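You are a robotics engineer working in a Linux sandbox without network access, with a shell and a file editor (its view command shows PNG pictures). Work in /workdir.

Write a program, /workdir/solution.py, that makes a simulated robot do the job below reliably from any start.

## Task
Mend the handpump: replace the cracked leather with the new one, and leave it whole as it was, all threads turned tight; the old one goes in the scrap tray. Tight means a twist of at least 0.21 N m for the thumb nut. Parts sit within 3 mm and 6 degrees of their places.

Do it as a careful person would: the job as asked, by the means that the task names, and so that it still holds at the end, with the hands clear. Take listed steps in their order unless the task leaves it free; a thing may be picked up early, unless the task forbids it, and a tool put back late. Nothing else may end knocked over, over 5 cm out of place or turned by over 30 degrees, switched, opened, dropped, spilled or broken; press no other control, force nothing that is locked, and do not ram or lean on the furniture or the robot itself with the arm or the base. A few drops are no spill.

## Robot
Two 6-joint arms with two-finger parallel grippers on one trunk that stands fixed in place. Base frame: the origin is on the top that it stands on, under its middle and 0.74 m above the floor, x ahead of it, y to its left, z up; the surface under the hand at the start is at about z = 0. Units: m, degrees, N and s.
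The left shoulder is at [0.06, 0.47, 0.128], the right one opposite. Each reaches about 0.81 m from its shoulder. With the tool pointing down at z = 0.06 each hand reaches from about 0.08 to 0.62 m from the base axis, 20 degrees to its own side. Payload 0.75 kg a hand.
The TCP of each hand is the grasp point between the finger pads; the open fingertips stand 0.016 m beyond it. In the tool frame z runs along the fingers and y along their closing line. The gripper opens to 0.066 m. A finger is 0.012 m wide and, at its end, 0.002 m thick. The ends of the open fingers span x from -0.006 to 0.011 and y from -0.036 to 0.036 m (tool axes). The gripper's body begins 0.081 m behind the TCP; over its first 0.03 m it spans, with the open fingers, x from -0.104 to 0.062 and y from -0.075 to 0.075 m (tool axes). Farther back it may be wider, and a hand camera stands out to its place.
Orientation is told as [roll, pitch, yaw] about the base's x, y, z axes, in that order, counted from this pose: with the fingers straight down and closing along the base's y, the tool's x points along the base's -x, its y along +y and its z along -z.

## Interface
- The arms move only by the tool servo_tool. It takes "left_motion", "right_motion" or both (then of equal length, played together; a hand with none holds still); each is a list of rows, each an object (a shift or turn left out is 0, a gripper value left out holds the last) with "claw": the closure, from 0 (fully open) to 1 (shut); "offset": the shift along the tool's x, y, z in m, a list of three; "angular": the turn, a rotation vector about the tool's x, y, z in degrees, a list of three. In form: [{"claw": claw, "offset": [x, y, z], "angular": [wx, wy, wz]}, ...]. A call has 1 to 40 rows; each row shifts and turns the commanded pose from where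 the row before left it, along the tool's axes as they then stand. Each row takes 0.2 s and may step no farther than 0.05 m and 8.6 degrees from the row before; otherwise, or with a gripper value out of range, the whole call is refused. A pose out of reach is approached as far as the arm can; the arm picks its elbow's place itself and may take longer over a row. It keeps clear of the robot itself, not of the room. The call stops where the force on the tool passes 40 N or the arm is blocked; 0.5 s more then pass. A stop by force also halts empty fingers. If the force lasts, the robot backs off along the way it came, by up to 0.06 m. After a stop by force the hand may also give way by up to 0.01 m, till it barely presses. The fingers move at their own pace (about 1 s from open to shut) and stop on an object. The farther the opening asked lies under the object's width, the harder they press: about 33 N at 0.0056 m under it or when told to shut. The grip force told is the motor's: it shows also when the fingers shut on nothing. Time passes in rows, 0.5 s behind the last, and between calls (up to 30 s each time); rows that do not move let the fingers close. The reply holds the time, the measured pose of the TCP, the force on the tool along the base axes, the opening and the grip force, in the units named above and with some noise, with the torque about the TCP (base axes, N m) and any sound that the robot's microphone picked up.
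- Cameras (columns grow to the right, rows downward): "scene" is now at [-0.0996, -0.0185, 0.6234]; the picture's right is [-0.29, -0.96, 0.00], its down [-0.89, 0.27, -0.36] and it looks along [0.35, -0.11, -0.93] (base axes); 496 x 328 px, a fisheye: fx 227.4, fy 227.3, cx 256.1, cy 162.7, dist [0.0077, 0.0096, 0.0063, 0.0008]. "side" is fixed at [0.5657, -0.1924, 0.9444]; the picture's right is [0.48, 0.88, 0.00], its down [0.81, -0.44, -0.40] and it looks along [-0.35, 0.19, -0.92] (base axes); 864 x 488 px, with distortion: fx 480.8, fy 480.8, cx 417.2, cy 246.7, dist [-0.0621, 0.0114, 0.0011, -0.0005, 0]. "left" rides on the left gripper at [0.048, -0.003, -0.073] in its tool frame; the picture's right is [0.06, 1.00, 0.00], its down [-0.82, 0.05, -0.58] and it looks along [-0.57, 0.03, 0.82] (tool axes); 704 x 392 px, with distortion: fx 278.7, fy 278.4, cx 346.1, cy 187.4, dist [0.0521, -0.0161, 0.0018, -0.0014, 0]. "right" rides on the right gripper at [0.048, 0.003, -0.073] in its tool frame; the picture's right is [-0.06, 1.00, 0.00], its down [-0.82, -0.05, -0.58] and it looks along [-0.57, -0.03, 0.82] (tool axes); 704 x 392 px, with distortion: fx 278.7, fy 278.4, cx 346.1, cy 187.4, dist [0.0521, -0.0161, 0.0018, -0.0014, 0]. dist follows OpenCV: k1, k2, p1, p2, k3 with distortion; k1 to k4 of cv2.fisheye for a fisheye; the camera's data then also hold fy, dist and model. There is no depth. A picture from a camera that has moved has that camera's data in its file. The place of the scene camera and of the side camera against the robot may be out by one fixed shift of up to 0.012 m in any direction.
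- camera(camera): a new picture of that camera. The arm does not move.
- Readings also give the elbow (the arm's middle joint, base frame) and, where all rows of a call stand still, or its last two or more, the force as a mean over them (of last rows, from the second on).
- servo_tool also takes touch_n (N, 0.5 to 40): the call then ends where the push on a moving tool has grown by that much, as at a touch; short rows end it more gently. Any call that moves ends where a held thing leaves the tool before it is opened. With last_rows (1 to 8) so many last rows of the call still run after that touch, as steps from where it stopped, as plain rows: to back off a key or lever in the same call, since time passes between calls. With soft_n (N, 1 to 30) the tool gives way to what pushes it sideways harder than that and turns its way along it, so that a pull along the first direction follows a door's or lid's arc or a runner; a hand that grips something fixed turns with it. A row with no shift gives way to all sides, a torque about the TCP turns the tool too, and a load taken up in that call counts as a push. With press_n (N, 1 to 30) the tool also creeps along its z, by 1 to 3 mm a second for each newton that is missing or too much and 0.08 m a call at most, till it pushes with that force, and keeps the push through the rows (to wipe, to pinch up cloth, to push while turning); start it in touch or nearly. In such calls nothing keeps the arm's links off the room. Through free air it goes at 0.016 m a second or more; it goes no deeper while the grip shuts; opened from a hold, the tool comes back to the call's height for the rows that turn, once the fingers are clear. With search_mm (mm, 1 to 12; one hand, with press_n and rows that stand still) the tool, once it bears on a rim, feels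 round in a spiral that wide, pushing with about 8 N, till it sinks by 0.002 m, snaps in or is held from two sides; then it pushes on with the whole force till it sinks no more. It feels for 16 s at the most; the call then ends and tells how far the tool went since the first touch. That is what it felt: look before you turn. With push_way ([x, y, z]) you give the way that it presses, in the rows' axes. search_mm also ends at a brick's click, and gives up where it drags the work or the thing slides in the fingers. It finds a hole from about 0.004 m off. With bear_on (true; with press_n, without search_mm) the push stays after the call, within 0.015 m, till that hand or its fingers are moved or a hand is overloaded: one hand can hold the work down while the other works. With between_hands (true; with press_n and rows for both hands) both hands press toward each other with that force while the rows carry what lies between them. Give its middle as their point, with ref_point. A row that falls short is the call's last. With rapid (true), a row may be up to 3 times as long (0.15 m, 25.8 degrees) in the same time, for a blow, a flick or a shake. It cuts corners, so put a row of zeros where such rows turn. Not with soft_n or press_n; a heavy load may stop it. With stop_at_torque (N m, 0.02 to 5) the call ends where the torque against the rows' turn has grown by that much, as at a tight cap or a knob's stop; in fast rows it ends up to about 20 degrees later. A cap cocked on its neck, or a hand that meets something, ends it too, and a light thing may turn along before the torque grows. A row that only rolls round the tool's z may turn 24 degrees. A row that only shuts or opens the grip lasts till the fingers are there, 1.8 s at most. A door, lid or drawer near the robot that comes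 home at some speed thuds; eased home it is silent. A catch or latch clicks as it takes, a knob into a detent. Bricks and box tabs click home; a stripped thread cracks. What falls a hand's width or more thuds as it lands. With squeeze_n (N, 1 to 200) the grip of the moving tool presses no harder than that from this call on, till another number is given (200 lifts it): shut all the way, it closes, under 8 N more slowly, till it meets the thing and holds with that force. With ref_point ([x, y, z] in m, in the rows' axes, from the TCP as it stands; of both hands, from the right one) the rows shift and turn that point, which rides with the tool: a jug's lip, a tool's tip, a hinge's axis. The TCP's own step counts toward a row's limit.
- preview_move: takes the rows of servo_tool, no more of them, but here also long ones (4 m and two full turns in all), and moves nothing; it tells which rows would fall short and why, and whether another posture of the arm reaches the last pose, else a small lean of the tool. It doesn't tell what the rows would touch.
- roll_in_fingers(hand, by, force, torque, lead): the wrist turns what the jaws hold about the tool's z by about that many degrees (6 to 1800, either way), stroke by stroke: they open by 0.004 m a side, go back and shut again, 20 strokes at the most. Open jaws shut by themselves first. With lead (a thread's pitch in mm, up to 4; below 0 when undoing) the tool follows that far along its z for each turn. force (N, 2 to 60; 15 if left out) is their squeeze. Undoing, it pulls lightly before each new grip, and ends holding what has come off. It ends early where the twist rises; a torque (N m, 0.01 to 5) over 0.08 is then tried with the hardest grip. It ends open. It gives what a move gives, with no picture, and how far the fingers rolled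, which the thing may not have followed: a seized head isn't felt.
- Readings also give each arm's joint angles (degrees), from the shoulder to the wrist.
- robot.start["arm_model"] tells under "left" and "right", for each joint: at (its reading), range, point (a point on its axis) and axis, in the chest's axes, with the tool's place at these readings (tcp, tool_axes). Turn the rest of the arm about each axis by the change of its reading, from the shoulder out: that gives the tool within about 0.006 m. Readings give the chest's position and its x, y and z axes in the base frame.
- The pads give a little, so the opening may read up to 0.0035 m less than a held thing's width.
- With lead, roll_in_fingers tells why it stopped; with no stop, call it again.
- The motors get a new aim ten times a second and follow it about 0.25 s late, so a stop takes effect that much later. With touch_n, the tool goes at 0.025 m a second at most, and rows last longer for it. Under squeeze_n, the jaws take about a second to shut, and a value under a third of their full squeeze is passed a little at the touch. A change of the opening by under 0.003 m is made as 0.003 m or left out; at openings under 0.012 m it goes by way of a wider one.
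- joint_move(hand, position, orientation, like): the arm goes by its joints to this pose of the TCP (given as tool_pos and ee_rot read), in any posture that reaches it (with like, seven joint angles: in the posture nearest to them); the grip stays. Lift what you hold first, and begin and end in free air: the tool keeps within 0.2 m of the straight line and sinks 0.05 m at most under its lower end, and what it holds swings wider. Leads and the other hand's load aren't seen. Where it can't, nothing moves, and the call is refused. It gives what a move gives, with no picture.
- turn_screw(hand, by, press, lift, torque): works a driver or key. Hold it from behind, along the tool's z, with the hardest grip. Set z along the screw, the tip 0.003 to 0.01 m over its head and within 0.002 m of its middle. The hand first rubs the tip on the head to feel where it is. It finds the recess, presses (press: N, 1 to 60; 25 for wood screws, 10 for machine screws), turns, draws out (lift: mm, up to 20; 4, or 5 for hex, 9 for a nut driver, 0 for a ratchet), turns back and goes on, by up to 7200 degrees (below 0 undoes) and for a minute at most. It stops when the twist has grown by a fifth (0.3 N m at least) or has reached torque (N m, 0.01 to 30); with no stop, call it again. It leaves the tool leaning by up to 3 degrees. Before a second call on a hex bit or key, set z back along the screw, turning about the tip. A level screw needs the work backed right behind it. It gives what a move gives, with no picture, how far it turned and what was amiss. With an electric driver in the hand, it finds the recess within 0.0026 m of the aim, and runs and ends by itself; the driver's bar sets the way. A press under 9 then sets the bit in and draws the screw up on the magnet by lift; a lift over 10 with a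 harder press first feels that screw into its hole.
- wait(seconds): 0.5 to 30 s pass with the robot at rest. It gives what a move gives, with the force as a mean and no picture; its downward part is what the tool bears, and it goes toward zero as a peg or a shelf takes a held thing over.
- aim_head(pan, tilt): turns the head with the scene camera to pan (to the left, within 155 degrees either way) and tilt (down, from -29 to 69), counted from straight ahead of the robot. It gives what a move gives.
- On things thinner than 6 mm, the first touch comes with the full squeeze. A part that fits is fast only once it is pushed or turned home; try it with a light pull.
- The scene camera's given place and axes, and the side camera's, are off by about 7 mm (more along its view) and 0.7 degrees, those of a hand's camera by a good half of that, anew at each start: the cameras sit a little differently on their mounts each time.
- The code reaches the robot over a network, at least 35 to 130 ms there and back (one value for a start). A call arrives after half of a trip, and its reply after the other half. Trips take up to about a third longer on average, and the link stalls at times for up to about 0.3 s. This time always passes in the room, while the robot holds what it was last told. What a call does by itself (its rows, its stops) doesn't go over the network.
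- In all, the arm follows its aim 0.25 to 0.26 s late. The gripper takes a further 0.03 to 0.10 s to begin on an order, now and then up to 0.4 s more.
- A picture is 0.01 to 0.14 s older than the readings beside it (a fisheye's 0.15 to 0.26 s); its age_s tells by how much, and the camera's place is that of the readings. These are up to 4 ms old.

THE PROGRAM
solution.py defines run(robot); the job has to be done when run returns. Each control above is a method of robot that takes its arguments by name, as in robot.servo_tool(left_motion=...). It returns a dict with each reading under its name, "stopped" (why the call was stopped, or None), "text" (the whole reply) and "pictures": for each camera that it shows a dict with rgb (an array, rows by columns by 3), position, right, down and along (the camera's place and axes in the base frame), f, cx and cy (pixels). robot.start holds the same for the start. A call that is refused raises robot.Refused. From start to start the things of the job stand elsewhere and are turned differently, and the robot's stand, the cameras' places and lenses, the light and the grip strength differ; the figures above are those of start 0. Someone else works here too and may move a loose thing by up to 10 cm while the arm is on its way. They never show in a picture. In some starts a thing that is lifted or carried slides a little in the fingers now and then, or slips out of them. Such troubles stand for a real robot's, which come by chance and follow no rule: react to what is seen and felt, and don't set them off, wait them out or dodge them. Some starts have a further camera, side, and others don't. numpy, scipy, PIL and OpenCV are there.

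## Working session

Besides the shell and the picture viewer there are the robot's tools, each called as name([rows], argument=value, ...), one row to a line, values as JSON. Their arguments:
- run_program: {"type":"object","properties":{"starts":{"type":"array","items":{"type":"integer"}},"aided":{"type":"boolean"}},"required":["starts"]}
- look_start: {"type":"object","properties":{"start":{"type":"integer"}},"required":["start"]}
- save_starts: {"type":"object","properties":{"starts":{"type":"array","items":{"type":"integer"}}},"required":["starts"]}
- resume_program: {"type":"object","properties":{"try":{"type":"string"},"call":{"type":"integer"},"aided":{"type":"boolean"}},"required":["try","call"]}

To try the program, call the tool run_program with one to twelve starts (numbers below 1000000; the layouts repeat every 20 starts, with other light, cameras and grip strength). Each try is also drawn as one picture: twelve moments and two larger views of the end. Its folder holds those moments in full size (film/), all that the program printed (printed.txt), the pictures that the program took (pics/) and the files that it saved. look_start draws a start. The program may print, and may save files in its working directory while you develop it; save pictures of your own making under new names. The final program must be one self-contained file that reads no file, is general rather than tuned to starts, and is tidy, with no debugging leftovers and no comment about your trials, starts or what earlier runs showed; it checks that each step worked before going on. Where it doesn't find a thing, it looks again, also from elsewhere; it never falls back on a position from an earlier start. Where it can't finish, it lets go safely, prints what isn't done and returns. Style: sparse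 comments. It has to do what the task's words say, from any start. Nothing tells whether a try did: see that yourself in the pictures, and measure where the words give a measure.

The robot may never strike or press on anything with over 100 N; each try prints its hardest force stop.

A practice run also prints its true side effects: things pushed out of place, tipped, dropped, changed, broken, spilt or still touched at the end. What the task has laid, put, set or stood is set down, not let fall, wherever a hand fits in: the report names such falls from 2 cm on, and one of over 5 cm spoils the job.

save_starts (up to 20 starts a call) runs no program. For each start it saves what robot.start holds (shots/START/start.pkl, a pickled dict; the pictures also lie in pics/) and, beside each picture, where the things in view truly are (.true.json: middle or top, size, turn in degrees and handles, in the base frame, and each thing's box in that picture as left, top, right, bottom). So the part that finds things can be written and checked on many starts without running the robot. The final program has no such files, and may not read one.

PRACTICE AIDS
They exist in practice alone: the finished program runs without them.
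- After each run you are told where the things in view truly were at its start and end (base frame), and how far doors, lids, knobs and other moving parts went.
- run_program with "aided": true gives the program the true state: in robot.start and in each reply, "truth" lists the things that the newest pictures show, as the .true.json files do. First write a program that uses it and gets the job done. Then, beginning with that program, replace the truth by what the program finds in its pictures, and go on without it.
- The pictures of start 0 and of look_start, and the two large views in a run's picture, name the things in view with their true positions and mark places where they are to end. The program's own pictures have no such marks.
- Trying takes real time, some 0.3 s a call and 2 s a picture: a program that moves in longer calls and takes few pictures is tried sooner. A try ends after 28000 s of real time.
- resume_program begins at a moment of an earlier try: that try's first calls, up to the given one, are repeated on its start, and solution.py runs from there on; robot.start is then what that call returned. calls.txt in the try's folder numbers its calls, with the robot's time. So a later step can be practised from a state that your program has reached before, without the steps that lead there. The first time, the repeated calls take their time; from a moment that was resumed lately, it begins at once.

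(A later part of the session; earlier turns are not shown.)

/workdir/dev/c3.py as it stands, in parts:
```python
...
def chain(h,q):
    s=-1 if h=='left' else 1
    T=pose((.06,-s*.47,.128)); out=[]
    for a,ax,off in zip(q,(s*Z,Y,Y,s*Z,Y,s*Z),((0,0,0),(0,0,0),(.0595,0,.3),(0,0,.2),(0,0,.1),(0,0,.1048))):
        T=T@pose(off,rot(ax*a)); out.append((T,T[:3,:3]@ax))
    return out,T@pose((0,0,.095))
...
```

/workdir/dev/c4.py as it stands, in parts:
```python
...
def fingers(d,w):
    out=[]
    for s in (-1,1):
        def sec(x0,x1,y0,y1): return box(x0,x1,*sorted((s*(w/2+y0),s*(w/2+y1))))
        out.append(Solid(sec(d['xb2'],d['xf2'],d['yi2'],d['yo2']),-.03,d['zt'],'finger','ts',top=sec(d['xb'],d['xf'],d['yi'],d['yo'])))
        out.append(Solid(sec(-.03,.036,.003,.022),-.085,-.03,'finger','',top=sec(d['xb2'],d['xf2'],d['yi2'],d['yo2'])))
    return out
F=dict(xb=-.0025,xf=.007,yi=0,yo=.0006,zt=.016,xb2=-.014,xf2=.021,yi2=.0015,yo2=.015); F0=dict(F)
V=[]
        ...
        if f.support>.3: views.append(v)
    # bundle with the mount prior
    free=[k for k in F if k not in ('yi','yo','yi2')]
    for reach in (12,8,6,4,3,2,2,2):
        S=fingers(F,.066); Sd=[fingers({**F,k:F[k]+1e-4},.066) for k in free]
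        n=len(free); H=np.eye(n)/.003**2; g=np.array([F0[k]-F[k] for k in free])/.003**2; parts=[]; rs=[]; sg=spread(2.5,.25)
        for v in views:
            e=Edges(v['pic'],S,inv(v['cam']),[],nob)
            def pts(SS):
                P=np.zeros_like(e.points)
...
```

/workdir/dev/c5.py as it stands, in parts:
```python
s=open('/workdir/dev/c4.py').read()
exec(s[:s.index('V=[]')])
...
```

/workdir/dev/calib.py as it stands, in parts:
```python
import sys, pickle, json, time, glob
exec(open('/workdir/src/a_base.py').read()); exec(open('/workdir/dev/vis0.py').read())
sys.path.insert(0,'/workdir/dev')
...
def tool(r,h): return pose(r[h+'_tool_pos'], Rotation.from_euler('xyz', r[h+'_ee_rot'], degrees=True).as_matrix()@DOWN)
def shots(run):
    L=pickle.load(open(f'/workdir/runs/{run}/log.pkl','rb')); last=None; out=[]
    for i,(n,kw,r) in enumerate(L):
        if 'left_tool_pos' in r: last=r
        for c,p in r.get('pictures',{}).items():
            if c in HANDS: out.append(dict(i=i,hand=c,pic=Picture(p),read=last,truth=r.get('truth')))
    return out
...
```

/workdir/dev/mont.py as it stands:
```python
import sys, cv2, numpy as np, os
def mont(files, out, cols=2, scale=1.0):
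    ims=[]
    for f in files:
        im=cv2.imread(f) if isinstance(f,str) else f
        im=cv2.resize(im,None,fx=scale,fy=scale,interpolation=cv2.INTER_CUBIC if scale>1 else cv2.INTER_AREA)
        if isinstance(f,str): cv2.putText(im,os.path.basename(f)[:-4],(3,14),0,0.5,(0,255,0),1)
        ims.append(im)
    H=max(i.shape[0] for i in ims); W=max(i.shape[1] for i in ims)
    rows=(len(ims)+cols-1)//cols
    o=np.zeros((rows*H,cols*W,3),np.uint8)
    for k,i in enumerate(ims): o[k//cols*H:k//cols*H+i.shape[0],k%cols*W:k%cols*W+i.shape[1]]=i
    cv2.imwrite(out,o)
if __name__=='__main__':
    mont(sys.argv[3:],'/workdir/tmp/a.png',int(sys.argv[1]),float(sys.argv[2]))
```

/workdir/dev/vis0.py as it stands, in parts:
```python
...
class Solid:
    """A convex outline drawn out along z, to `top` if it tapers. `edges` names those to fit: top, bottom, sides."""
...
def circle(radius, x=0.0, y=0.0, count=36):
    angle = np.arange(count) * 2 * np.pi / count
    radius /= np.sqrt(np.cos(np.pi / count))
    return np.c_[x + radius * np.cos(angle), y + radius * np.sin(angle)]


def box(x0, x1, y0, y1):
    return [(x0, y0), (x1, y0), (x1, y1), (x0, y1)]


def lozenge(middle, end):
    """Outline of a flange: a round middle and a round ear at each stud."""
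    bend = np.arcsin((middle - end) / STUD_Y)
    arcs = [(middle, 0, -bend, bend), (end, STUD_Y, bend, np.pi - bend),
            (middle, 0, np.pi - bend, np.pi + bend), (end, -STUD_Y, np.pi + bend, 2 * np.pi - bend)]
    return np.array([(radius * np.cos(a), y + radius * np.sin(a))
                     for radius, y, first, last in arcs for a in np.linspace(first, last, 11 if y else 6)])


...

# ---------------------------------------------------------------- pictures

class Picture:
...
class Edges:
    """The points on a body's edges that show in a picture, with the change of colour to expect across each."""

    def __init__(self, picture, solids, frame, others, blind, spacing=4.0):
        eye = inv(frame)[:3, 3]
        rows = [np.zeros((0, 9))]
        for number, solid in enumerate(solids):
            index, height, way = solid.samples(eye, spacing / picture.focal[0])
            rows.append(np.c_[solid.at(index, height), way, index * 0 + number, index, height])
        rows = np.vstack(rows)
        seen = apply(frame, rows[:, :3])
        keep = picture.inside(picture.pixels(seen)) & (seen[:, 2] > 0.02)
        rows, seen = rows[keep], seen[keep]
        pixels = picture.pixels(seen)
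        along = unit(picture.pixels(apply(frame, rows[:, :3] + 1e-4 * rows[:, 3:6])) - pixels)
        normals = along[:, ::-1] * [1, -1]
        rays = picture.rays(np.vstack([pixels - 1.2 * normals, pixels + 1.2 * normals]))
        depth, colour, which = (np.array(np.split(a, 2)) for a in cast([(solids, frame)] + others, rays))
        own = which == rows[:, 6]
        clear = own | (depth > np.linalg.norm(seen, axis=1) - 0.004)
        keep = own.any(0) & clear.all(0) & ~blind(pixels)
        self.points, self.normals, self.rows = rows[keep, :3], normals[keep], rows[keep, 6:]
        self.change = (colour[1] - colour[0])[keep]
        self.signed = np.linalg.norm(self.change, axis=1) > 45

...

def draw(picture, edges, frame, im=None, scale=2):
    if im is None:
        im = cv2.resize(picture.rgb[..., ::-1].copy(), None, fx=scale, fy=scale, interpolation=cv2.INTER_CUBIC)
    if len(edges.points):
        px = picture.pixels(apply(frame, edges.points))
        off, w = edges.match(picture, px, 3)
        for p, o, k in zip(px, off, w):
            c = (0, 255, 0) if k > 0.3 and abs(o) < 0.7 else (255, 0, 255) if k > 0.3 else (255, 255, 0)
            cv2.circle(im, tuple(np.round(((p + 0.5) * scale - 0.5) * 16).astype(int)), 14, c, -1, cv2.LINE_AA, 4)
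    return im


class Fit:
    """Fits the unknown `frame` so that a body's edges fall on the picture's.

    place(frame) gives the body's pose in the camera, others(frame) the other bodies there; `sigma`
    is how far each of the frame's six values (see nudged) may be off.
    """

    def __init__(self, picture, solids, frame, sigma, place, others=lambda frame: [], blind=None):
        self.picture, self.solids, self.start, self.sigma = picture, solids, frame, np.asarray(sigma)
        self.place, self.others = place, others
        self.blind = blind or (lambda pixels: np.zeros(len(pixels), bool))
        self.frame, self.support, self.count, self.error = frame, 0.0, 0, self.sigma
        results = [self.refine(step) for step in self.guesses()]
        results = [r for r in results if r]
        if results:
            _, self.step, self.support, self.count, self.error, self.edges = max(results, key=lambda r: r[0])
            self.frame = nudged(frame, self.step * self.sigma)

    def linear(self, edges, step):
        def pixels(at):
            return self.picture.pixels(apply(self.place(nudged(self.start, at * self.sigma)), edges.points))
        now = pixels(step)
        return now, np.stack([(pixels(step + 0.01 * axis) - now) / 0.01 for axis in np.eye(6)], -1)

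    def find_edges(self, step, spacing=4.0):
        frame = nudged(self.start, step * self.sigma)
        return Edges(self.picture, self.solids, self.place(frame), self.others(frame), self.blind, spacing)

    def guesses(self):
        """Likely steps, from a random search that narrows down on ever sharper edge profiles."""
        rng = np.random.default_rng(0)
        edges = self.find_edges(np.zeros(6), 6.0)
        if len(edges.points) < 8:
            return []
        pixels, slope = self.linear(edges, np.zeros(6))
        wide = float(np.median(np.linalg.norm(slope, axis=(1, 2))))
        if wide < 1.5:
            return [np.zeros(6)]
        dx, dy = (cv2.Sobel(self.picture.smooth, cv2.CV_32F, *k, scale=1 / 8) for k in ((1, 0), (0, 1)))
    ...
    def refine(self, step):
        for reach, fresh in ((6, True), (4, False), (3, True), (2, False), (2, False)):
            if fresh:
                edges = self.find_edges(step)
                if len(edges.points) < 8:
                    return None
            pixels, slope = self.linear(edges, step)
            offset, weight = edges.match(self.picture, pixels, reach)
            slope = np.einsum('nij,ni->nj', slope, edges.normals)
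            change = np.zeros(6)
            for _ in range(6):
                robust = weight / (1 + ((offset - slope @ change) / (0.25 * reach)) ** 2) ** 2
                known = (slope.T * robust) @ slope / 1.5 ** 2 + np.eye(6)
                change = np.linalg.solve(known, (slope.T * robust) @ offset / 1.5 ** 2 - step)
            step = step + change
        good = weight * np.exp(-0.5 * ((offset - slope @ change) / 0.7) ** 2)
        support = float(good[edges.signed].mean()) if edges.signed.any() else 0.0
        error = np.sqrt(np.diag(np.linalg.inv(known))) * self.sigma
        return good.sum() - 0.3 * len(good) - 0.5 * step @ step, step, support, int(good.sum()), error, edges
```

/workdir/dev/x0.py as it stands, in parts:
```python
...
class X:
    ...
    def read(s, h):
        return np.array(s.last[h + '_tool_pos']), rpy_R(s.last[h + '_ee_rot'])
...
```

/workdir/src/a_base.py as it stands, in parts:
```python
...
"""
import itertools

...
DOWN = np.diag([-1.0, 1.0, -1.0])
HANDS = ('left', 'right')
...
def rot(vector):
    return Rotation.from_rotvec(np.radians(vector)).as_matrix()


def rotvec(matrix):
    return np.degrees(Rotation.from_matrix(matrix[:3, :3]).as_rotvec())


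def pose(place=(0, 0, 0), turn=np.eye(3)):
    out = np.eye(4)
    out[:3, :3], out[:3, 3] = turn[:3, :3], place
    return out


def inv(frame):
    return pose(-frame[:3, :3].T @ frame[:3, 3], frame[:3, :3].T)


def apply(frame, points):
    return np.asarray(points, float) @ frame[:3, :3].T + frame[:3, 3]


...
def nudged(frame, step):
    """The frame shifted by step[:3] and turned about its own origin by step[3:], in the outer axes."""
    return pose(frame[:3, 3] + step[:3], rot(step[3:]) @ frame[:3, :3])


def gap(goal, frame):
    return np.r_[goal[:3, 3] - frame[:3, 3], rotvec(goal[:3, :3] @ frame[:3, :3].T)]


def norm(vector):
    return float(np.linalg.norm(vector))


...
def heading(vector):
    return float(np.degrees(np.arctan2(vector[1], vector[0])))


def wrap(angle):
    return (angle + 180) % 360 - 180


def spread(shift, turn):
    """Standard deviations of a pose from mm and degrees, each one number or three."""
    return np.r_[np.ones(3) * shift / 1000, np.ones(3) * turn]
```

View /workdir/tmp/a.png

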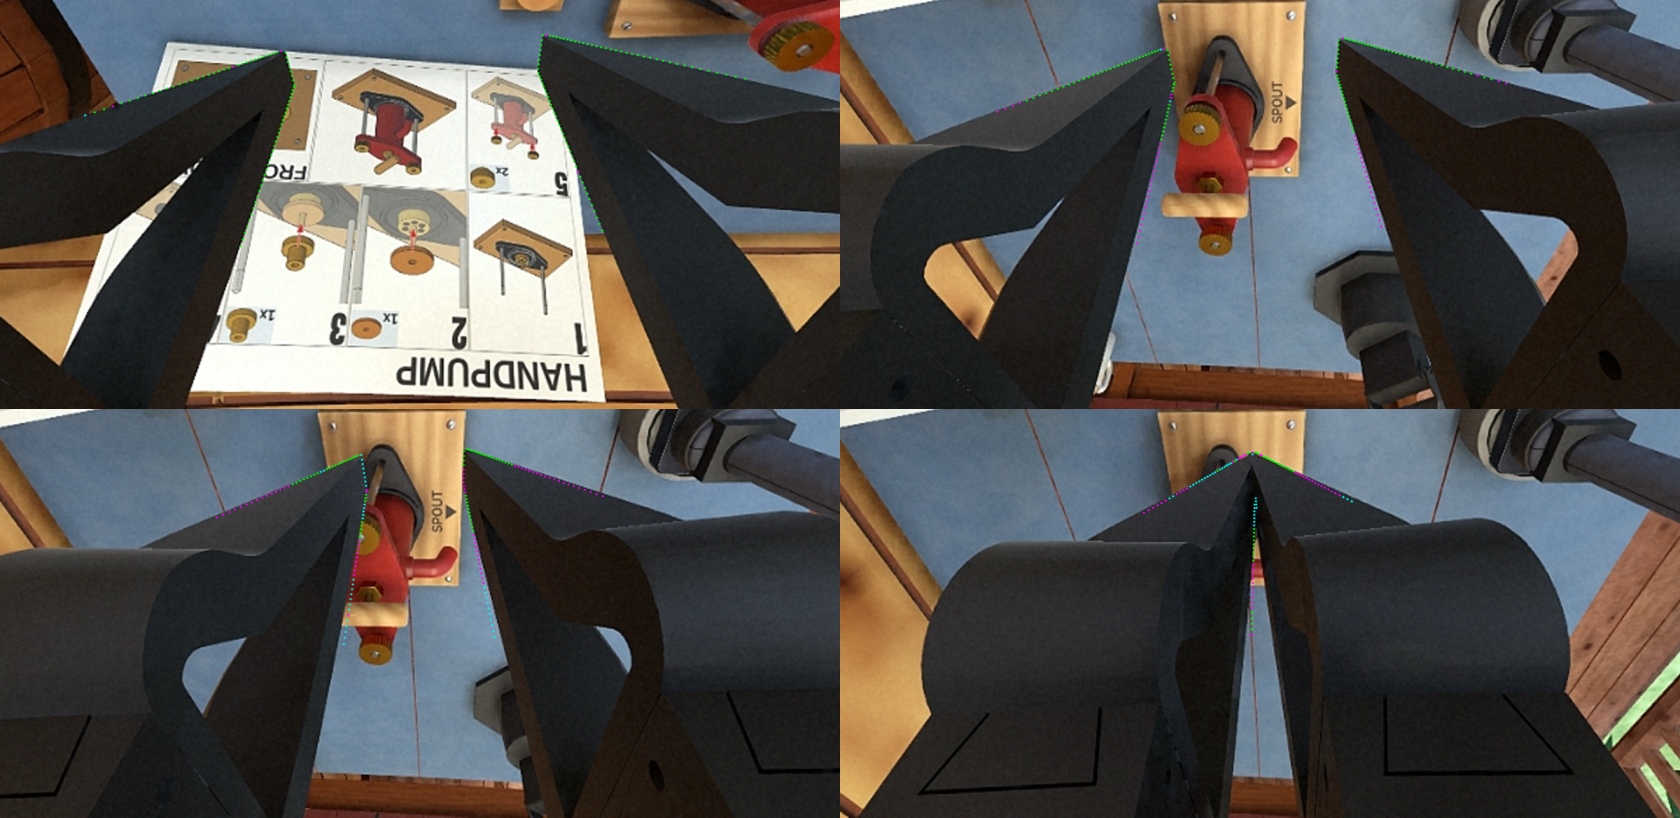

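```bash
cd /workdir && python3 - <<'EOF'
s=open('dev/c4.py').read()
s=s[:s.index("S=fingers(F,.066)\nims")]
s=s.replace("F=dict(xb=-.0025,xf=.007,yi=0,yo=.0006,zt=.016,xb2=-.014,xf2=.021,yi2=.0015,yo2=.015)","F={'xb': -0.001, 'xf': 0.0093, 'yi': 0.0, 'yo': 0.0006, 'zt': 0.0155, 'xb2': -0.0125, 'xf2': 0.0197, 'yi2': 0.003, 'yo2': 0.0162}")
s=s.replace("('yi','yo','yi2')","('yi',)")
s=s.replace("    # bundle with","""    for v in views: v['w']=.066
    W=shots('003_start1'); M=inv(tool(W[0]['read'],'right'))@W[0]['pic'].told; C=nudged(M,np.array([.0016,.001,-.0054,-.2,.2,.1]))
    for v in W[-10:]:
        w=v['read']['right_grip_width']
        if v['hand']=='right' and 0.01<w<.06:
            for k in range(5): views.append(dict(v,w={.026:.0264,.044:.0442}[w],M=M,cam=C))
    # bundle with""")
s=s.replace("        for v in views:\n            e=Edges","        for v in views:\n            S=fingers(F,v['w']); Sd=[fingers({**F,k:F[k]+1e-4},v['w']) for k in free]\n            e=Edges")
s=s.replace("for reach in (12,8,6,4,3,2,2,2):","for reach in (4,3,2,2,2):")
s+="    print(E[-1],E[-6],E[3])\n"
open('dev/c6.py','w').write(s)
EOF
python3 dev/c6.py | tail -3
```

```text
50 0.15588626259191052 {'xb': -0.0013, 'xf': 0.0087, 'yi': 0.0, 'yo': 0.0018, 'zt': 0.0166, 'xb2': -0.0173, 'xf2': 0.0181, 'yi2': 0.0043, 'yo2': 0.0222}
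[ 0.0998  0.4471 -0.0724 -0.0534  0.0003  0.0039] [3.0066 2.2294 3.8281 0.15   0.2064 0.224 ]
[ 1.8473  1.3238 -5.3647 -0.0808  0.2347  0.1215] [ 1.5559  1.3332 -4.7316 -0.024   0.2289  0.0982] [ 1.4692  1.3087 -4.3366 -0.0264  0.1688  0.0818]
```

```bash
cd /workdir && cat > src/c_kin.py <<'EOF'

# ---------------------------------------------------------------- the arm's joints

LINKS = np.array([(0, 0, 0), (0, 0, 0), (0.0595, 0, 0.3), (0, 0, 0.2), (0, 0, 0.1), (0, 0, 0.1048), (0, 0, 0.095)])
MASSES = ((1, (0.02, 0, 0.2), 0.8), (2, (0, 0, 0.1), 0.32), (3, (0, 0, 0.05), 0.41), (4, (0, 0, 0.04), 0.11), (5, (-0.015, 0, 0), 0.6))


def spin(axis, angle):
    c, s = np.cos(np.radians(angle)), np.sin(np.radians(angle))
    return np.array([[c, 0, s], [0, 1, 0], [-s, 0, c]] if axis == 'y' else [[c, -s, 0], [s, c, 0], [0, 0, 1]])


class Chain:
    def __init__(self, start, hand):
        model = start['arm_model'][hand]
        self.shoulder = np.add(start['chest position'], model['point'][1])
        self.sense = np.sign(model['axis'][0][2])
        self.limits = np.delete(model['range'], 2, 0).T

    def frames(self, joints):
        """The frames of the six links and of the tool."""
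        frame, out = pose(self.shoulder), []
        for link, axis, angle in zip(LINKS, 'zyyzyzz', [*joints, 0]):
            frame = frame @ pose(link, spin(axis, angle * self.sense if axis == 'z' else angle))
            out.append(frame)
        return out

    def axes(self, frames):
        return np.array([f[:3, 1] if axis == 'y' else f[:3, 2] * self.sense for f, axis in zip(frames, 'zyyzyz')])

    def jacobian(self, frames):
        """How the tool moves for each degree of each joint."""
        axes = self.axes(frames)
        return np.c_[np.radians(np.cross(axes, frames[6][:3, 3] - [f[:3, 3] for f in frames[:6]])), axes].T

    def loads(self, frames):
        """The torque of the arm's weight at each joint."""
        places = np.array([apply(frames[link], place) for link, place, _ in MASSES])
        forces = np.array([-9.81 * mass * Z for _, _, mass in MASSES])
        return np.array([np.cross(places[max(k - 1, 0):] - frames[k][:3, 3], forces[max(k - 1, 0):]).sum(0) @ axis
                         for k, axis in enumerate(self.axes(frames))])

    def solve(self, tool, near):
        """The joint angles for a tool pose that lie nearest to `near`, or None out of reach."""
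        wrist = apply(tool, [0, 0, -LINKS[5:, 2].sum()]) - self.shoulder
        upper, fore, length = norm(LINKS[2]), LINKS[3:5, 2].sum(), norm(wrist)
        if not 0.1 < length < upper + fore - 1e-5:
            return None
        crank = np.degrees(np.arctan2(LINKS[2, 0], LINKS[2, 2]))
        bend = np.degrees(np.arccos((length ** 2 - upper ** 2 - fore ** 2) / (2 * upper * fore)))
        rise = np.degrees(np.arccos((length ** 2 + upper ** 2 - fore ** 2) / (2 * upper * length)))
        swing, lift = heading(wrist), np.degrees(np.arccos(wrist[2] / length)) - rise - crank
        rest = (spin('z', swing) @ spin('y', lift + bend + crank)).T @ tool[:3, :3]
        roll, pitch, twist = heading(rest[:2, 2]), np.degrees(np.arccos(np.clip(rest[2, 2], -1, 1))), heading(rest[2, :2] * [-1, 1])
        options = [np.array([swing * self.sense, lift, bend + crank, (roll + flip) * self.sense, pitch * sign, (twist + flip) * self.sense])
                   for flip, sign in ((0, 1), (180, -1))]
        return min((near + wrap(option - near) for option in options), key=lambda joints: np.abs(joints - near)[3:5].sum())

    def room(self, joints):
        """Degrees left to the nearest end of a joint or to the stretched elbow."""
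        return min((joints - self.limits[0]).min(), (self.limits[1] - joints).min(), joints[2] - 14)

EOF
cat > dev/c7.py <<'EOF'
exec(open('/workdir/dev/calib.py').read()); exec(open('/workdir/src/c_kin.py').read())
for run,N in (('002_start1',40),('003_start1',90)):
  L=pickle.load(open(f'runs/{run}/log.pkl','rb')); st=L[0][2]
  for h in HANDS:
    if run[2]=='3' and h=='left': continue
    if run[2]=='2' and h=='right': continue
    ch=Chain(st,h); cmd=tool(st,h); prev=ch.solve(cmd,np.delete(st[h+'_joint angles'],2))
    for n,kw,r in L[1:N]:
        if n!='servo_tool' or h+'_motion' not in kw: continue
        for row in kw[h+'_motion']: cmd=cmd@pose(row.get('offset',(0,0,0)),rot(row.get('angular',(0,0,0))))
        q=ch.solve(tool(r,h),np.delete(r[h+'_joint angles'],2)); qc=ch.solve(cmd,q)
        if qc is None: continue
        print(h[0],'moved',(q-prev).round(1),'cmd-meas',(qc-q).round(2),'load',ch.loads(ch.frames(q))[1:3].round(1)); prev=q
EOF
python3 dev/c7.py
```

```text
l moved [ 0.  -0.   0.1  0.  -0.   0. ] cmd-meas [-0.    0.04 -0.07 -0.    0.03 -0.  ] load [4.9 3.3]
l moved [ 3.7 -2.6  4.5 -0.  -0.8  3.6] cmd-meas [-0.02 -1.36  0.54  0.06 -0.25  0.11] load [4.6 3.3]
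l moved [ 0.1 -0.2  0.3  0.  -0.1  0.1] cmd-meas [-0.07 -1.2   0.29  0.06 -0.17  0.06] load [4.6 3.3]
l moved [ 0.2 -0.1  0.1  0.   0.   0.2] cmd-meas [-0.09 -1.18  0.31  0.06 -0.2   0.03] load [4.6 3.3]
l moved [ 0.1 -0.1  0.1  0.  -0.   0.1] cmd-meas [-0.03 -1.19  0.34  0.06 -0.22  0.09] load [4.6 3.3]
l moved [ 0.  -0.1  0.1  0.   0.   0. ] cmd-meas [ 0.08 -1.23  0.42  0.06 -0.27  0.2 ] load [4.6 3.3]
l moved [ 0.2 -0.2  0.3 -0.  -0.2  0.2] cmd-meas [ 0.01 -1.11  0.3   0.07 -0.14  0.14] load [4.5 3.3]
l moved [ 0.1 -0.   0.   0.  -0.   0.1] cmd-meas [ 0.06 -1.2   0.42  0.07 -0.16  0.18] load [4.5 3.3]
l moved [0. 0. 0. 0. 0. 0.] cmd-meas [-0.08 -1.08  0.27  0.07 -0.13  0.05] load [4.5 3.3]
l moved [-0. -0.  0. -0. -0. -0.] cmd-meas [-0.2  -0.94  0.1   0.07 -0.1  -0.07] load [4.5 3.3]
l moved [-0. -0. -0. -0.  0. -0.] cmd-meas [-0.32 -0.81 -0.02  0.07 -0.11 -0.19] load [4.5 3.3]
l moved [-0.2 -0.  -0.  -0.   0.1 -0.1] cmd-meas [-0.28 -0.66 -0.15  0.07 -0.13 -0.26] load [4.5 3.3]
l moved [-0.2  0.  -0.  -0.  -0.  -0.2] cmd-meas [-0.26 -0.57 -0.27  0.07 -0.09 -0.23] load [4.5 3.3]
l moved [-0.  -0.1 -0.1 -0.   0.  -0. ] cmd-meas [-0.22 -0.38 -0.72  0.1   0.29 -0.18] load [4.5 3.3]
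l moved [-0.   0.  -0.7 -0.   0.4 -0. ] cmd-meas [-0.2  -0.27 -0.58  0.14  0.32 -0.16] load [4.5 3.3]
l moved [-0.  -0.  -0.7  0.1  0.6 -0. ] cmd-meas [-0.17 -0.09 -0.49  0.08  0.14 -0.15] load [4.5 3.3]
l moved [ 0.  -0.  -0.6 -0.   0.4  0. ] cmd-meas [-0.2   0.06 -0.44  0.12  0.22 -0.16] load [4.5 3.3]
l moved [-0.  -0.   0.   0.1 -0.1 -0. ] cmd-meas [-0.17 -0.04  0.13  0.06 -0.17 -0.15] load [4.5 3.3]
l moved [ 0.  -0.   0.  -0.  -0.1  0. ] cmd-meas [-0.18 -0.15  0.67  0.08 -0.46 -0.15] load [4.5 3.3]
l moved [10.4  8.1  0.8 -0.1 -9.1 10.6] cmd-meas [ 0.14  0.61 -0.22  0.22 -0.61 -0.02] load [5.4 3.4]
l moved [ -8.6  -6.1  17.7   0.  -10.6  -8.6] cmd-meas [-0.37 -1.47  0.56  0.21 -0.28 -0.57] load [4.9 3.4]
l moved [ -0.3  -0.4   0.5   0.1  -0.4 -90.3] cmd-meas [-0.12 -1.05  0.09  0.13  0.07 -0.23] load [4.9 3.5]
l moved [-16.5 -18.6  19.6   0.1  -1.3 -16.8] cmd-meas [-0.18 -1.23  0.83  0.07 -0.16  0.01] load [2.9 3.5]
l moved [  3.9   7.5  14.6  -0.  -23.5   3.9] cmd-meas [ 0.55  0.72  0.65  0.11 -0.52  0.7 ] load [3.4 3.2]
r moved [-20.1 -53.7  59.1   0.3  -6.8 -19.8] cmd-meas [ 0.19 -0.25  0.37 -0.35  0.42 -0.04] load [1.3 3.2]
r moved [ 28.9  37.8 -33.2  -0.6  -4.8 -15.7] cmd-meas [-0.05  0.65 -0.05  0.21  0.08 -0.69] load [5.2 3.3]
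r moved [  2.1   7.9   0.3  -0.1  -7.9 -12.9] cmd-meas [ 0.19  0.52  0.23  0.28 -0.4  -0.47] load [6.1 3.5]
r moved [ 8.5  3.1 -0.3 -0.2 -2.2 27.5] cmd-meas [ 0.01  0.22  0.22  0.52 -0.61  0.36] load [6.4 3.5]
r moved [ -0.6  -3.   25.8   0.1 -21.8  -5.1] cmd-meas [-0.12 -1.06  0.1   0.39 -0.26 -0.22] load [6.  3.3]
r moved [ -8.7  -2.3   3.4  -0.   -1.3 -33.5] cmd-meas [-0.41 -1.17  0.23  0.4  -0.07 -0.72] load [5.7 3.3]
r moved [ -9.1   3.  -10.5   0.2   6.1 -29.1] cmd-meas [-0.45  0.72 -0.41  0.22  0.14 -0.79] load [6.1 3.4]
r moved [-0.8  0.8  5.7 -0.  -6.6 -0.8] cmd-meas [-0.18  0.56  0.91  0.25 -0.87 -0.46] load [6.1 3.4]
r moved [ 1.6  0.5  5.5  0.1 -6.3 91. ] cmd-meas [-0.    0.78  0.33  0.12 -0.26  0.25] load [6.  3.2]
r moved [  0.    0.2   0.    0.1   0.  -59.2] cmd-meas [-0.01  0.57  0.29  0.03 -0.26 -0.52] load [6.1 3.2]
r moved [  0.1  -3.7 -16.1   0.   21.9  -0.1] cmd-meas [-0.09 -1.11 -1.09  0.03  0.79 -0.39] load [6.  3.5]
r moved [  2.9  22.5 -43.9  -0.1  19.8 -27.1] cmd-meas [ 0.07  0.09  0.51  0.15 -0.43 -0.29] load [7.7 3.3]
r moved [ -0.7  -5.    9.2   6.1 -15.9  -0.1] cmd-meas [-0.32 -1.06 -0.46  0.44 -0.16 -0.23] load [7.5 3.5]
r moved [  7.   -7.2  10.4 -10.9 -14.4  35.7] cmd-meas [ 0.02 -1.3  -0.12 -0.07  0.01  0.38] load [7.1 3.7]
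r moved [ 4.8 -0.3 -2.7 -2.8 20.3 33.2] cmd-meas [-0.18 -1.27 -0.06  0.51  0.09  0.32] load [6.8 3.4]
r moved [-13.1 -34.7  55.7   7.3 -14.9  18.4] cmd-meas [-0.84 -0.65  0.13  0.5   0.22 -0.3 ] load [3.5 3.4]
r moved [ 11.   -3.7  19.1   0.1 -15.4  11.9] cmd-meas [ 0.23 -0.57  0.44  0.43 -0.18 -0.13] load [2.8 3.2]
r moved [-11.5   2.9 -38.1   0.2  34.  -11.7] cmd-meas [-0.36  1.15 -1.09  0.22  0.84 -0.51] load [3.3 3.4]
r moved [  5.   25.1 -32.1  -0.1   7.2   5. ] cmd-meas [-0.27  0.77 -0.3   0.29  0.18 -0.37] load [5.7 3.2]
r moved [ -0.1   0.4  -0.5   0.1   0.2 -90. ] cmd-meas [-0.19  0.34  0.22  0.24 -0.04 -0.42] load [5.8 3.3]
r moved [ 0.   0.1  0.  -0.   0.  -0.2] cmd-meas [-0.22  0.28  0.21  0.27 -0.06 -0.22] load [5.8 3.3]
r moved [-0.  -0.1  0.2  0.  -0.1 -0. ] cmd-meas [-0.2   0.34  0.02  0.27  0.07 -0.21] load [5.8 3.3]
```

```bash
cd /workdir && python3 - <<'EOF'
s=open('dev/vis0.py').read()
a=s.index('def draw('); b=s.index('class Fit:')
draw=s[a:b]; s=s[:a]+s[b:]
s=s.replace("def __init__(self, picture, solids, frame, others, blind, spacing=4.0):","def __init__(self, picture, solids, frame, others, spacing=4.0):")
s=s.replace(" & ~blind(pixels)","")
a=s.index('class Fit:'); b=s.index('    def guesses(')
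s=s[:a]+'''class Fit:
    """Fits an unknown pose so that a body's edges fall on the picture's.

    `frame` is the first guess and `cover` the covariance of its error (see nudged). place(frame) gives
    the body's pose in the camera, others(frame) the other bodies there. `support` is the share of the
    edges that were met, `count` their number.
    """

    def __init__(self, picture, solids, frame, cover, place, others):
        self.picture, self.solids, self.place, self.others = picture, solids, place, others
        self.start, self.root = frame, np.linalg.cholesky(cover)
        self.frame, self.cover, self.support, self.count, self.surprise = frame, cover, 0.0, 0, 0.0
        results = [result for result in map(self.refine, self.guesses()) if result]
        if results:
            _, step, known, self.support, self.count = max(results, key=lambda result: result[0])
            self.frame, self.surprise = self.at(step), norm(step)
            self.cover = self.root @ np.linalg.inv(known) @ self.root.T

    def at(self, step):
        return nudged(self.start, self.root @ step)

    def linear(self, edges, step):
        def pixels(at):
            return self.picture.pixels(apply(self.place(self.at(at)), edges.points))
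        now = pixels(step)
        return now, np.stack([(pixels(step + 0.01 * axis) - now) / 0.01 for axis in np.eye(6)], -1)

    def find_edges(self, step, spacing=4.0):
        return Edges(self.picture, self.solids, self.place(self.at(step)), self.others(self.at(step)), spacing)

'''+s[b:]
s=s.replace('''        error = np.sqrt(np.diag(np.linalg.inv(known))) * self.sigma
        return good.sum() - 0.3 * len(good) - 0.5 * step @ step, step, support, int(good.sum()), error, edges
''','''        return good.sum() - 0.3 * len(good) - 0.5 * step @ step, step, known, support, int(good.sum())

''')
a=s.index('def lozenge('); b=s.index('# ---------------------------------------------------------------- pictures')
s=s[:a]+s[b:]
open('src/b_vis.py','w').write(s)
open('dev/draw.py','w').write(draw)
s=open('src/a_base.py').read()
s=s.replace('''    """Standard deviations of a pose from mm and degrees, each one number or three."""
    return np.r_[np.ones(3) * shift / 1000, np.ones(3) * turn]''','''    """Covariance of a pose from deviations in mm and degrees, each one number or three."""
    return np.diag(np.r_[np.ones(3) * shift / 1000, np.ones(3) * turn] ** 2)''')
open('dev/a_old.py','w').write(open('src/a_base.py').read())
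open('src/a_base.py','w').write(s)
EOF
sed -i "s#/workdir/src/a_base.py#/workdir/dev/a_old.py#" dev/calib.py
cat > src/b_world.py <<'EOF'

# ---------------------------------------------------------------- shapes of the things
# The pump's frame: on the table under the valve's pin, x away from the spout, y along the studs.
# Each part's frame is the middle of its underside.

STUD_Y, STUD_TOP, FLANGE_TOP, BARREL_FOOT = 0.064, 0.158, 0.142, 0.030
NUT_HEIGHT, HANDLE_HEIGHT = 0.016, 0.140
ALONG_X = pose(turn=rot(90 * Y))


def lozenge(middle, end):
    """Outline of a flange: a round middle and a round ear at each stud."""
    bend = np.arcsin((middle - end) / STUD_Y)
    arcs = [(middle, 0, -bend, bend), (end, STUD_Y, bend, np.pi - bend),
            (middle, 0, np.pi - bend, np.pi + bend), (end, -STUD_Y, np.pi + bend, 2 * np.pi - bend)]
    return np.array([(radius * np.cos(a), y + radius * np.sin(a))
                     for radius, y, first, last in arcs for a in np.linspace(first, last, 11 if y else 6)])


def disc(radius, z0, z1, colour, edges='tbs', y=0.0, **more):
    return Solid(circle(radius, y=y, count=36 if radius > 0.006 else 16), z0, z1, colour, edges, **more)


def finger_shape(opening):
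    solids = []
    for side in (-1, 1):
        def section(x0, x1, y0, y1):
            return box(x0, x1, *sorted((side * (opening / 2 + y0), side * (opening / 2 + y1))))
        waist = section(-0.0173, 0.0181, 0.0043, 0.0222)
        solids += [Solid(waist, -0.03, 0.0166, 'finger', 'ts', top=section(-0.0013, 0.0087, 0, 0.0018)),
                   Solid(section(-0.03, 0.026, 0.007, 0.03), -0.085, -0.03, 'finger', '', top=waist),
                   Solid(section(0.01, 0.032, 0.005, 0.028), -0.068, -0.05, 'finger', '')]
    return solids


BASE = [Solid(box(-0.08, 0.06, -0.11, 0.11), 0, 0.0163, 'wood'),
        Solid(lozenge(0.0397, 0.0147), 0.0163, 0.0283, 'iron'),
        disc(0.036, 0.0283, 0.032, 'iron', ''),
        disc(0.0038, 0.0283, STUD_TOP, 'steel', 's', STUD_Y),
        disc(0.0038, 0.0283, STUD_TOP, 'steel', 's', -STUD_Y)]
BARREL = [disc(0.029, 0, 0.1024, 'red', 's'),
          Solid(lozenge(0.0308, 0.0146), 0.1024, 0.1116, 'red'),
          disc(0.011, 0.1116, 0.12, 'brass', ''),
          Solid(box(-0.074, -0.025, -0.009, 0.009), 0.055, 0.09, 'red', '')]
PLUNGER = [Solid(circle(0.0091), -0.032, 0.032, 'wood', 's', ALONG_X), disc(0.003, -0.06, -0.008, 'brass', '')]
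NUT = [disc(0.0148, 0.004, NUT_HEIGHT, 'brass', 'ts', side='knurl'), disc(0.01, 0, 0.004, 'knurl', '')]


def moved(solids, frame):
    """The solids as they lie in the frame's outer frame."""
    out = [copy.copy(solid) for solid in solids]
    for solid in out:
        solid.low, solid.high = apply(frame, solid.low), apply(frame, solid.high)
        solid.along, solid.normals = solid.along @ frame[:3, :3].T, solid.normals @ frame[:3, :3].T
        solid.offsets = solid.offsets + solid.normals @ frame[:3, 3]
    return out

EOF
sed -i 's/^import itertools/import copy\nimport itertools/' src/a_base.py
cat > src/d_rig.py <<'EOF'

# ---------------------------------------------------------------- the robot, and where its hands truly are

FULL_OPENING = 0.066
FRICTION = np.array([0.15, 0.75, 0.35, 0.15, 0.15, 0.15])
LEVERS = np.array([8.0, 8.0, 6.0, 3.5, 3.5, 0.8])
ARM_DOUBT = np.r_[1.2, 1.0, 1.0, 2.5, 2.5, 2.5, 0.003, 0.003, 0.004, 0.3, 0.3, 0.3, 0.1, 0.1, [0.001] * 3, [0.15] * 3]
OFFSETS, MOUNT, SAG, REST = slice(0, 6), slice(6, 12), slice(12, 14), slice(14, 20)


class Rig:
    """Keeps a Kalman filter over the pump's place and each arm's errors, fed by the fits of the pictures.

    An arm's errors: an offset of each joint, the camera's seat on the hand, the sag of shoulder and
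    elbow under load, and a rest that holds only near the present pose.
    """

    def __init__(self, robot):
        self.robot = robot
        self.state = np.zeros(3 + 2 * len(ARM_DOUBT))
        self.cover = np.diag(np.r_[0.01, 0.01, 2.0, ARM_DOUBT, ARM_DOUBT] ** 2)
        self.reply = robot.start
        self.arms = {hand: Arm(self, hand, 3 + k * len(ARM_DOUBT)) for k, hand in enumerate(HANDS)}
        for arm in self.arms.values():
            arm.errors[SAG] = 0.03, 0.2

    def call(self, name, **arguments):
        reply = getattr(self.robot, name)(**arguments)
        if 'left_tool_pos' in reply:
            self.reply = reply
            for arm in self.arms.values():
                arm.read(arm.told(reply))
        return reply

    def picture(self, camera):
        return Picture(self.call('camera', camera=camera)['pictures'][camera])

    def pump(self):
        return pose((*self.state[:2], 0), spin('z', self.state[2]))

    def learn(self, predict, fit_with, accept):
        """Fits the pose that predict() gives from the state, and takes the result in if it is accepted."""
        frame, slope = predict(), np.zeros((6, len(self.state)))
        for k, step in enumerate(0.01 * np.r_[0.01, 0.01, 1.0, ARM_DOUBT, ARM_DOUBT]):
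            self.state[k] += step
            slope[:, k] = gap(predict(), frame) / step
            self.state[k] -= step
        cover = slope @ self.cover @ slope.T
        fit = fit_with(frame, cover)
        if not accept(fit):
            return None
        gain = self.cover @ slope.T @ np.linalg.inv(cover)
        self.state += gain @ gap(fit.frame, frame)
        self.cover -= gain @ (cover - fit.cover) @ gain.T
        self.cover = (self.cover + self.cover.T) / 2
        return fit


class Arm:
    def __init__(self, rig, hand, first):
        self.rig, self.hand, self.chain = rig, hand, Chain(rig.reply, hand)
        self.span = slice(first, first + len(ARM_DOUBT))
        self.joints = np.delete(rig.reply[hand + '_joint angles'], 2)
        self.aim, self.slack, self.friction = self.joints.copy(), np.zeros(6), FRICTION.copy()
        self.seat, self.claw, self.payload = None, 0.0, 0.0
        self.read(self.told(rig.reply))
        self.seen_at = self.joints

    @property
    def errors(self):
        return self.rig.state[self.span]

    @property
    def opening(self):
        return self.rig.reply[self.hand + '_grip_width']

    def told(self, reply):
        turn = Rotation.from_euler('xyz', reply[self.hand + '_ee_rot'], degrees=True).as_matrix()
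        return pose(reply[self.hand + '_tool_pos'], turn @ DOWN)

    def read(self, tool):
        near = np.delete(self.rig.reply[self.hand + '_joint angles'], 2)
        joints = self.chain.solve(tool, near)
        joints = near if joints is None else joints
        self.slack = self.slack - (joints - self.joints)
        self.joints = joints
        frames = self.chain.frames(joints)
        self.load = (self.chain.loads(frames) - self.payload * np.degrees(self.chain.jacobian(frames)[2]))[1:3]

    def bend(self):
        return self.errors[OFFSETS] + np.r_[0, self.errors[SAG] * self.load, 0, 0, 0]

    def tool(self):
        return nudged(self.chain.frames(self.joints + self.bend())[6], self.errors[REST])

    def mount(self):
        return nudged(self.seat, self.errors[MOUNT])

    def camera(self):
        return self.tool() @ self.mount()

    def joints_for(self, tool, near=None):
        """The readings at which the tool truly is at that pose, or None."""
        bend = self.bend()
        joints = self.chain.solve(nudged(tool, -self.errors[REST]), (self.joints if near is None else near) + bend)
        return None if joints is None else joints - bend

    def forget(self, share=None, more=0.0):
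        """Lets the local rest of the error fade by how far the arm went since its last picture."""
        if share is None:
            share = np.exp(-(0.02 + norm((self.joints - self.seen_at) * LEVERS) / 80))
        rest = np.arange(self.span.start, self.span.stop)[REST]
        self.rig.state[rest] *= share
        self.rig.cover[rest] *= share
        self.rig.cover[:, rest] *= share
        self.rig.cover[rest, rest] += (1 - share ** 2 + more ** 2) * ARM_DOUBT[REST] ** 2
        self.seen_at = self.joints

    def picture(self):
        picture = self.rig.picture(self.hand)
        if self.seat is None:
            self.seat = inv(self.told(self.rig.reply)) @ picture.told
        self.read(picture.told @ inv(self.seat))
        self.forget()
        return picture

    def fingers(self):
        """The fingers as a body in the camera."""
        return finger_shape(self.opening), inv(self.mount())

    def send(self, aims, rest=0, **options):
        """Commands a chain of joint aims, one row each, then some still rows."""
        tools = [self.chain.frames(joints)[6] for joints in [self.aim] + aims]
        steps = [inv(a) @ b for a, b in zip(tools, tools[1:])] + [np.eye(4)] * rest
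        rows = [{'offset': step[:3, 3].tolist(), 'angular': rotvec(step).tolist()} for step in steps]
        self.slack = self.slack + (aims[-1] - self.aim)
        self.aim = aims[-1]
        for first in range(0, len(rows), 40):
            reply = self.rig.call('servo_tool', **{self.hand + '_motion': rows[first:first + 40]}, **options)
            if reply['stopped'] or 'out of reach' in reply['text']:
                self.restart()
                return reply['stopped'] or 'out of reach'
        self.slack = np.clip(self.slack, -self.friction, self.friction)
        return None

    def restart(self):
        """After a move whose last aim is not known."""
        self.aim, self.slack = self.joints.copy(), np.zeros(6)

    def line(self, goal, pace=0.025, start=None, near=None):
        """Joint readings along the straight way to a pose, or None where the arm can't follow it."""
        start = self.tool() if start is None else start
        way, joints, out = gap(goal, start), self.joints if near is None else near, []
        count = int(np.ceil(max(norm(way[:3]) / pace, norm(way[3:]) / 7, 1)))
        for k in range(count):
            joints = self.joints_for(nudged(start, way * (k + 1) / count), joints)
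            if joints is None:
                return None
            out.append(joints)
        return out

    def follow(self, path, rest=1, **options):
        """Goes along joint readings, taking up each joint's friction ahead of its move."""
        aims, joints, slack = [], self.joints, self.slack
        lead = self.aim - self.joints - self.slack
        for point in path:
            move = point - joints
            going = np.abs(move) * LEVERS > 0.12
            slack = np.where(going, np.sign(move) * self.friction, slack)
            joints = np.where(going, point, joints)
            aims.append(joints + lead + slack)
        return self.send(aims, rest, **options)

    def move(self, goal, pace=0.025, rest=1, **options):
        path = self.line(goal, pace)
        if path is None:
            return 'out of reach'
        return self.follow(path, rest, **options)

    def settle(self, goal, within=0.0005, tries=8):
        """Brings the tool to a pose by its readings, in as many small moves as that takes."""
        for _ in range(tries):
            miss = gap(goal, self.tool())
            if norm(miss[:3]) < within and norm(miss[3:]) < within * 1000:
                return True
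            if self.move(goal, rest=2):
                return False
        return False

    def open(self, width, **options):
        self.claw = float(np.clip(1 - width / FULL_OPENING, 0, 1))
        return self.rig.call('servo_tool', **{self.hand + '_motion': [{'claw': self.claw}]}, **options)

EOF
cat > dev/dbg.py <<'EOF'

# ======== dev only
import pickle, time, os
np.set_printoptions(precision=2, suppress=True, linewidth=170)
LOG = []
_call = Rig.call
def call(self, name, **kw):
    r = _call(self, name, **kw); LOG.append((name, kw, r))
    if 'text' in r and name != 'camera':
        ex = [l for l in r['text'].split('\n') if not any(l.startswith(k) for k in ('clock', 'left_', 'right_', 'chest', 'head', 'left joints allow', 'right joints allow'))]
        if ex or r['stopped']: print('   #%d %s: %s' % (len(LOG), name, ' | '.join(ex)[:400]))
    return r
Rig.call = call
def mm(g): return (np.asarray(g) * ([1e3, 1e3, 1e3, 1, 1, 1] if len(g) == 6 else 1e3)).round(1)
def truth(name):
    for n, kw, r in LOG[::-1]:
        if r.get('truth'): return [(t.get('centre'), t.get('tilt'), t.get('yaw'), t.get('now')) for t in r['truth'] if name in t['name']]
def save_log(robot):
    pickle.dump([('start', {}, robot.start)] + LOG, open('log.pkl', 'wb'))
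EOF
cat > dev/e3.py <<'EOF'

def tool_at(p, yaw, lean=0): return pose(p, spin('z', yaw) @ spin('y', lean) @ DOWN)
def run(robot):
    rig = Rig(robot)
    try: go(rig, robot)
    finally: save_log(robot)
def calib(rig, arm):
    pic = arm.picture()
    f = rig.learn(arm.mount, lambda fr, c: Fit(pic, finger_shape(arm.opening), fr, c, inv, lambda _: []), lambda f: f.support > .4)
    print('fingers', f and (round(f.support, 2), f.count), mm(arm.errors[MOUNT]))
def sight(rig, arm, solids, others=[]):
    pic = arm.picture()
    f = rig.learn(lambda: inv(rig.pump()) @ arm.camera(), lambda fr, c: Fit(pic, solids, fr, c, inv, lambda _: [arm.fingers()] + others), lambda f: f.support > .4 and f.count > 30)
    print('sight #%d' % len(LOG), f and (round(f.support, 2), f.count, round(f.surprise, 1), mm(gap(f.frame, f.start))), 'pump', mm(rig.state[:2]), rig.state[2].round(2))
def show(arm, goal, tag=''):
    r = arm.rig.reply; h = arm.hand
    print(tag, '#%d' % len(LOG), r['clock'], 'miss', mm(gap(goal, arm.tool())), 'F', r[h + '_wrist_force'], r[h + '_ft_torque'], 'w', arm.opening, r[h + '_grasp_force'], 'q', arm.joints.round(0))
def whole(nuts=(-1, 1)):
    return BASE + moved(BARREL, pose((0, 0, .03))) + moved(PLUNGER, pose((0, 0, .17))) + sum([moved(NUT, pose((0, s * .064, .142))) for s in nuts], [])
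def go(rig, robot):
    L, R = rig.arms['left'], rig.arms['right']
    rig.state[:2] = [t['centre'][:2] for t in robot.start['truth'] if 'plunger' in t['name']][0]
    rig.call('wait', seconds=1)
    calib(rig, L); calib(rig, R)
    R.move(tool_at((.25, -.4, .33), 0))
    P = rig.pump
    for p, yaw in (((0, .12, .25), -90), ((-.06, .05, .24), -30), ((0, .064, .21), -50)):
        g = P() @ tool_at(p, yaw); L.move(g, rest=3); show(L, g); sight(rig, L, whole())
    L.open(.046)
    for z in (.185, .163):
        for k in range(2):
            g = P() @ tool_at((0, .064, z), -50)
            for i in range(5):
                L.move(g, rest=2); show(L, g)
                if norm(gap(g, L.tool())[:3]) < .0005: break
            sight(rig, L, whole())
    for k in range(8):
        r = rig.call('roll_in_fingers', hand='left', by=-360, lead=-1.25, force=30)
        L.restart(); show(L, g, 'rolled'); L.picture(); print(truth('nut'))
        if 'come off' in r['text']: break
EOF
cat > dev/mk.sh <<'EOF'
#!/bin/bash
cd /workdir; cat src/a_base.py src/b_vis.py src/b_world.py src/c_kin.py src/d_rig.py "$@" > solution.py
EOF
chmod +x dev/mk.sh; dev/mk.sh dev/dbg.py dev/e3.py
```

```text
(no output)
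```

run_program(starts=[1], aided=true)

```text
start 1: the program ran to its end; ended at 473 s after 51 calls; force stops 0; side effects: none; picture: runs/004_start1/film.png
truly, at the start (base frame, m): new leather middle [0.278, -0.088, 0.023], turned -93.0 degrees; pump barrel middle [0.254, 0.1, 0.09], turned -90.0 degrees; thumb nut middle [0.275, 0.164, 0.15], turned -90.0 degrees; thumb nut middle [0.275, 0.036, 0.15], turned -90.0 degrees; lift pump scrap top [0.145, -0.215, 0.004], turned -68.0 degrees; pump plunger middle [0.275, 0.1, 0.117], slid to -0.0 (shut 0.0, open 0.04); peg board middle [0.278, -0.088, 0.012], turned -93.0 degrees; handpump leaflet middle [0.452, -0.259, 0.133], turned -97.0 degrees; scrap tray middle [0.145, -0.215, 0.013], turned -68.0 degrees
truly, at the end (base frame, m): new leather middle [0.278, -0.088, 0.023], turned -93.0 degrees; pump barrel middle [0.253, 0.101, 0.09], turned -89.0 degrees; thumb nut middle [0.275, 0.164, 0.158], turned -146.0 degrees; thumb nut middle [0.275, 0.036, 0.15], turned -90.0 degrees; lift pump scrap top [0.145, -0.215, 0.004], turned -68.0 degrees; pump plunger middle [0.275, 0.101, 0.117], slid to -0.0 (shut 0.0, open 0.04); peg board middle [0.278, -0.088, 0.012], turned -93.0 degrees; handpump leaflet middle [0.452, -0.259, 0.133], turned -97.0 degrees; scrap tray middle [0.145, -0.215, 0.013], turned -68.0 degrees
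truly, parts that move: pump plunger slides from 0 (shut) to 40 (open) mm: -0 at the start, -0 to -0 on the way, -0 at the end
 miss [-0.6  0.4 -1.9  0.2  0.3  0.1] F [-3.5, 4.6, -2.2] [-0.19, -0.04, -0.01] w 0.0459 0.0 q [56.  3. 98. -0. 76.  6.]
sight #35 (0.68, 231, 0.6, array([ 0.1,  0.1,  0.2,  0. , -0. ,  0. ])) pump [269.1 101.4] 0.46
   #36 roll_in_fingers: fingers rolled: -360.0 | strokes: 5
rolled #36 98.3 miss [-2.3  1.9 -6.4  0.3  0.1  2.4] F [-0.1, 0.1, 0.0] [-0.02, 0.02, 0.03] w 0.066 0.0 q [56.  3. 97. -0. 77.  3.]
[([0.275, 0.164, 0.151], 0, -93.0, None), ([0.275, 0.036, 0.15], 0, -90.0, None)]
   #38 roll_in_fingers: fingers rolled: -331.0 | strokes: 5
rolled #38 175.5 miss [  -3.4    2.7    4.1   -0.9   -0.8 -170.6] F [-0.2, 0.6, -0.8] [0.04, -0.01, 0.0] w 0.066 0.0 q [ 55.   4.  98.   1.  76. 175.]
[([0.275, 0.164, 0.152], 0, -129.0, None), ([0.275, 0.036, 0.15], 0, -90.0, None)]
   #40 roll_in_fingers: fingers rolled: -340.0 | strokes: 5
rolled #40 246.4 miss [  -1.    -0.     1.7   -1.5   -0.1 -149.8] F [0.2, 0.8, -0.4] [-0.05, 0.02, 0.01] w 0.066 0.0 q [ 55.   4.  98.   1.  77. 155.]
[([0.275, 0.164, 0.154], 0, -156.0, None), ([0.275, 0.036, 0.15], 0, -90.0, None)]
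   #42 roll_in_fingers: fingers rolled: -360.0 | strokes: 3
rolled #42 286.1 miss [  -1.4    2.     0.3   -0.7    0.2 -157.6] F [1.9, -1.3, 0.7] [0.04, 0.06, -0.01] w 0.0654 0.0 q [ 56.   4.  98.   0.  77. 163.]
[([0.275, 0.164, 0.155], 0, -155.0, None), ([0.275, 0.036, 0.15], 0, -90.0, None)]
   #44 roll_in_fingers: fingers rolled: -360.0 | strokes: 4
rolled #44 339.2 miss [-1.1  0.2  0.2 -0.3 -0.6 14.3] F [0.5, -0.2, -0.2] [-0.01, 0.05, -0.03] w 0.0657 0.1 q [56.  4. 98.  0. 77. -9.]
[([0.275, 0.164, 0.156], 0, -154.0, None), ([0.275, 0.036, 0.15], 0, -90.0, None)]
   #46 roll_in_fingers: fingers rolled: -360.0 | strokes: 4
rolled #46 376.8 miss [-1.   0.1  0.   0.  -0.8 16. ] F [-0.3, 1.1, -0.3] [-0.01, 0.04, -0.03] w 0.045 0.0 q [ 55.   4.  98.   0.  77. -11.]
[([0.275, 0.164, 0.157], 0, -155.0, None), ([0.275, 0.036, 0.15], 0, -90.0, None)]
   #48 roll_in_fingers: fingers rolled: -360.0 | strokes: 4
rolled #48 413.7 miss [-1.4  1.  -1.6  0.1 -0.7 17.2] F [0.1, 0.6, -0.4] [-0.02, 0.01, -0.02] w 0.045 0.1 q [ 55.   4.  98.   0.  77. -12.]
[([0.275, 0.164, 0.158], 0, -155.0, None), ([0.275, 0.036, 0.15], 0, -90.0, None)]
   #50 roll_in_fingers: fingers rolled: -360.0 | strokes: 4
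rolled #50 473.0 miss [-2.2  2.7 -9.1  0.8 -0.5 19.5] F [-0.5, 0.5, 0.5] [0.04, 0.09, 0.0] w 0.066 0.1 q [ 55.   4.  97.   1.  78. -14.]
[([0.275, 0.164, 0.158], 0, -146.0, None), ([0.275, 0.036, 0.15], 0, -90.0, None)]
```

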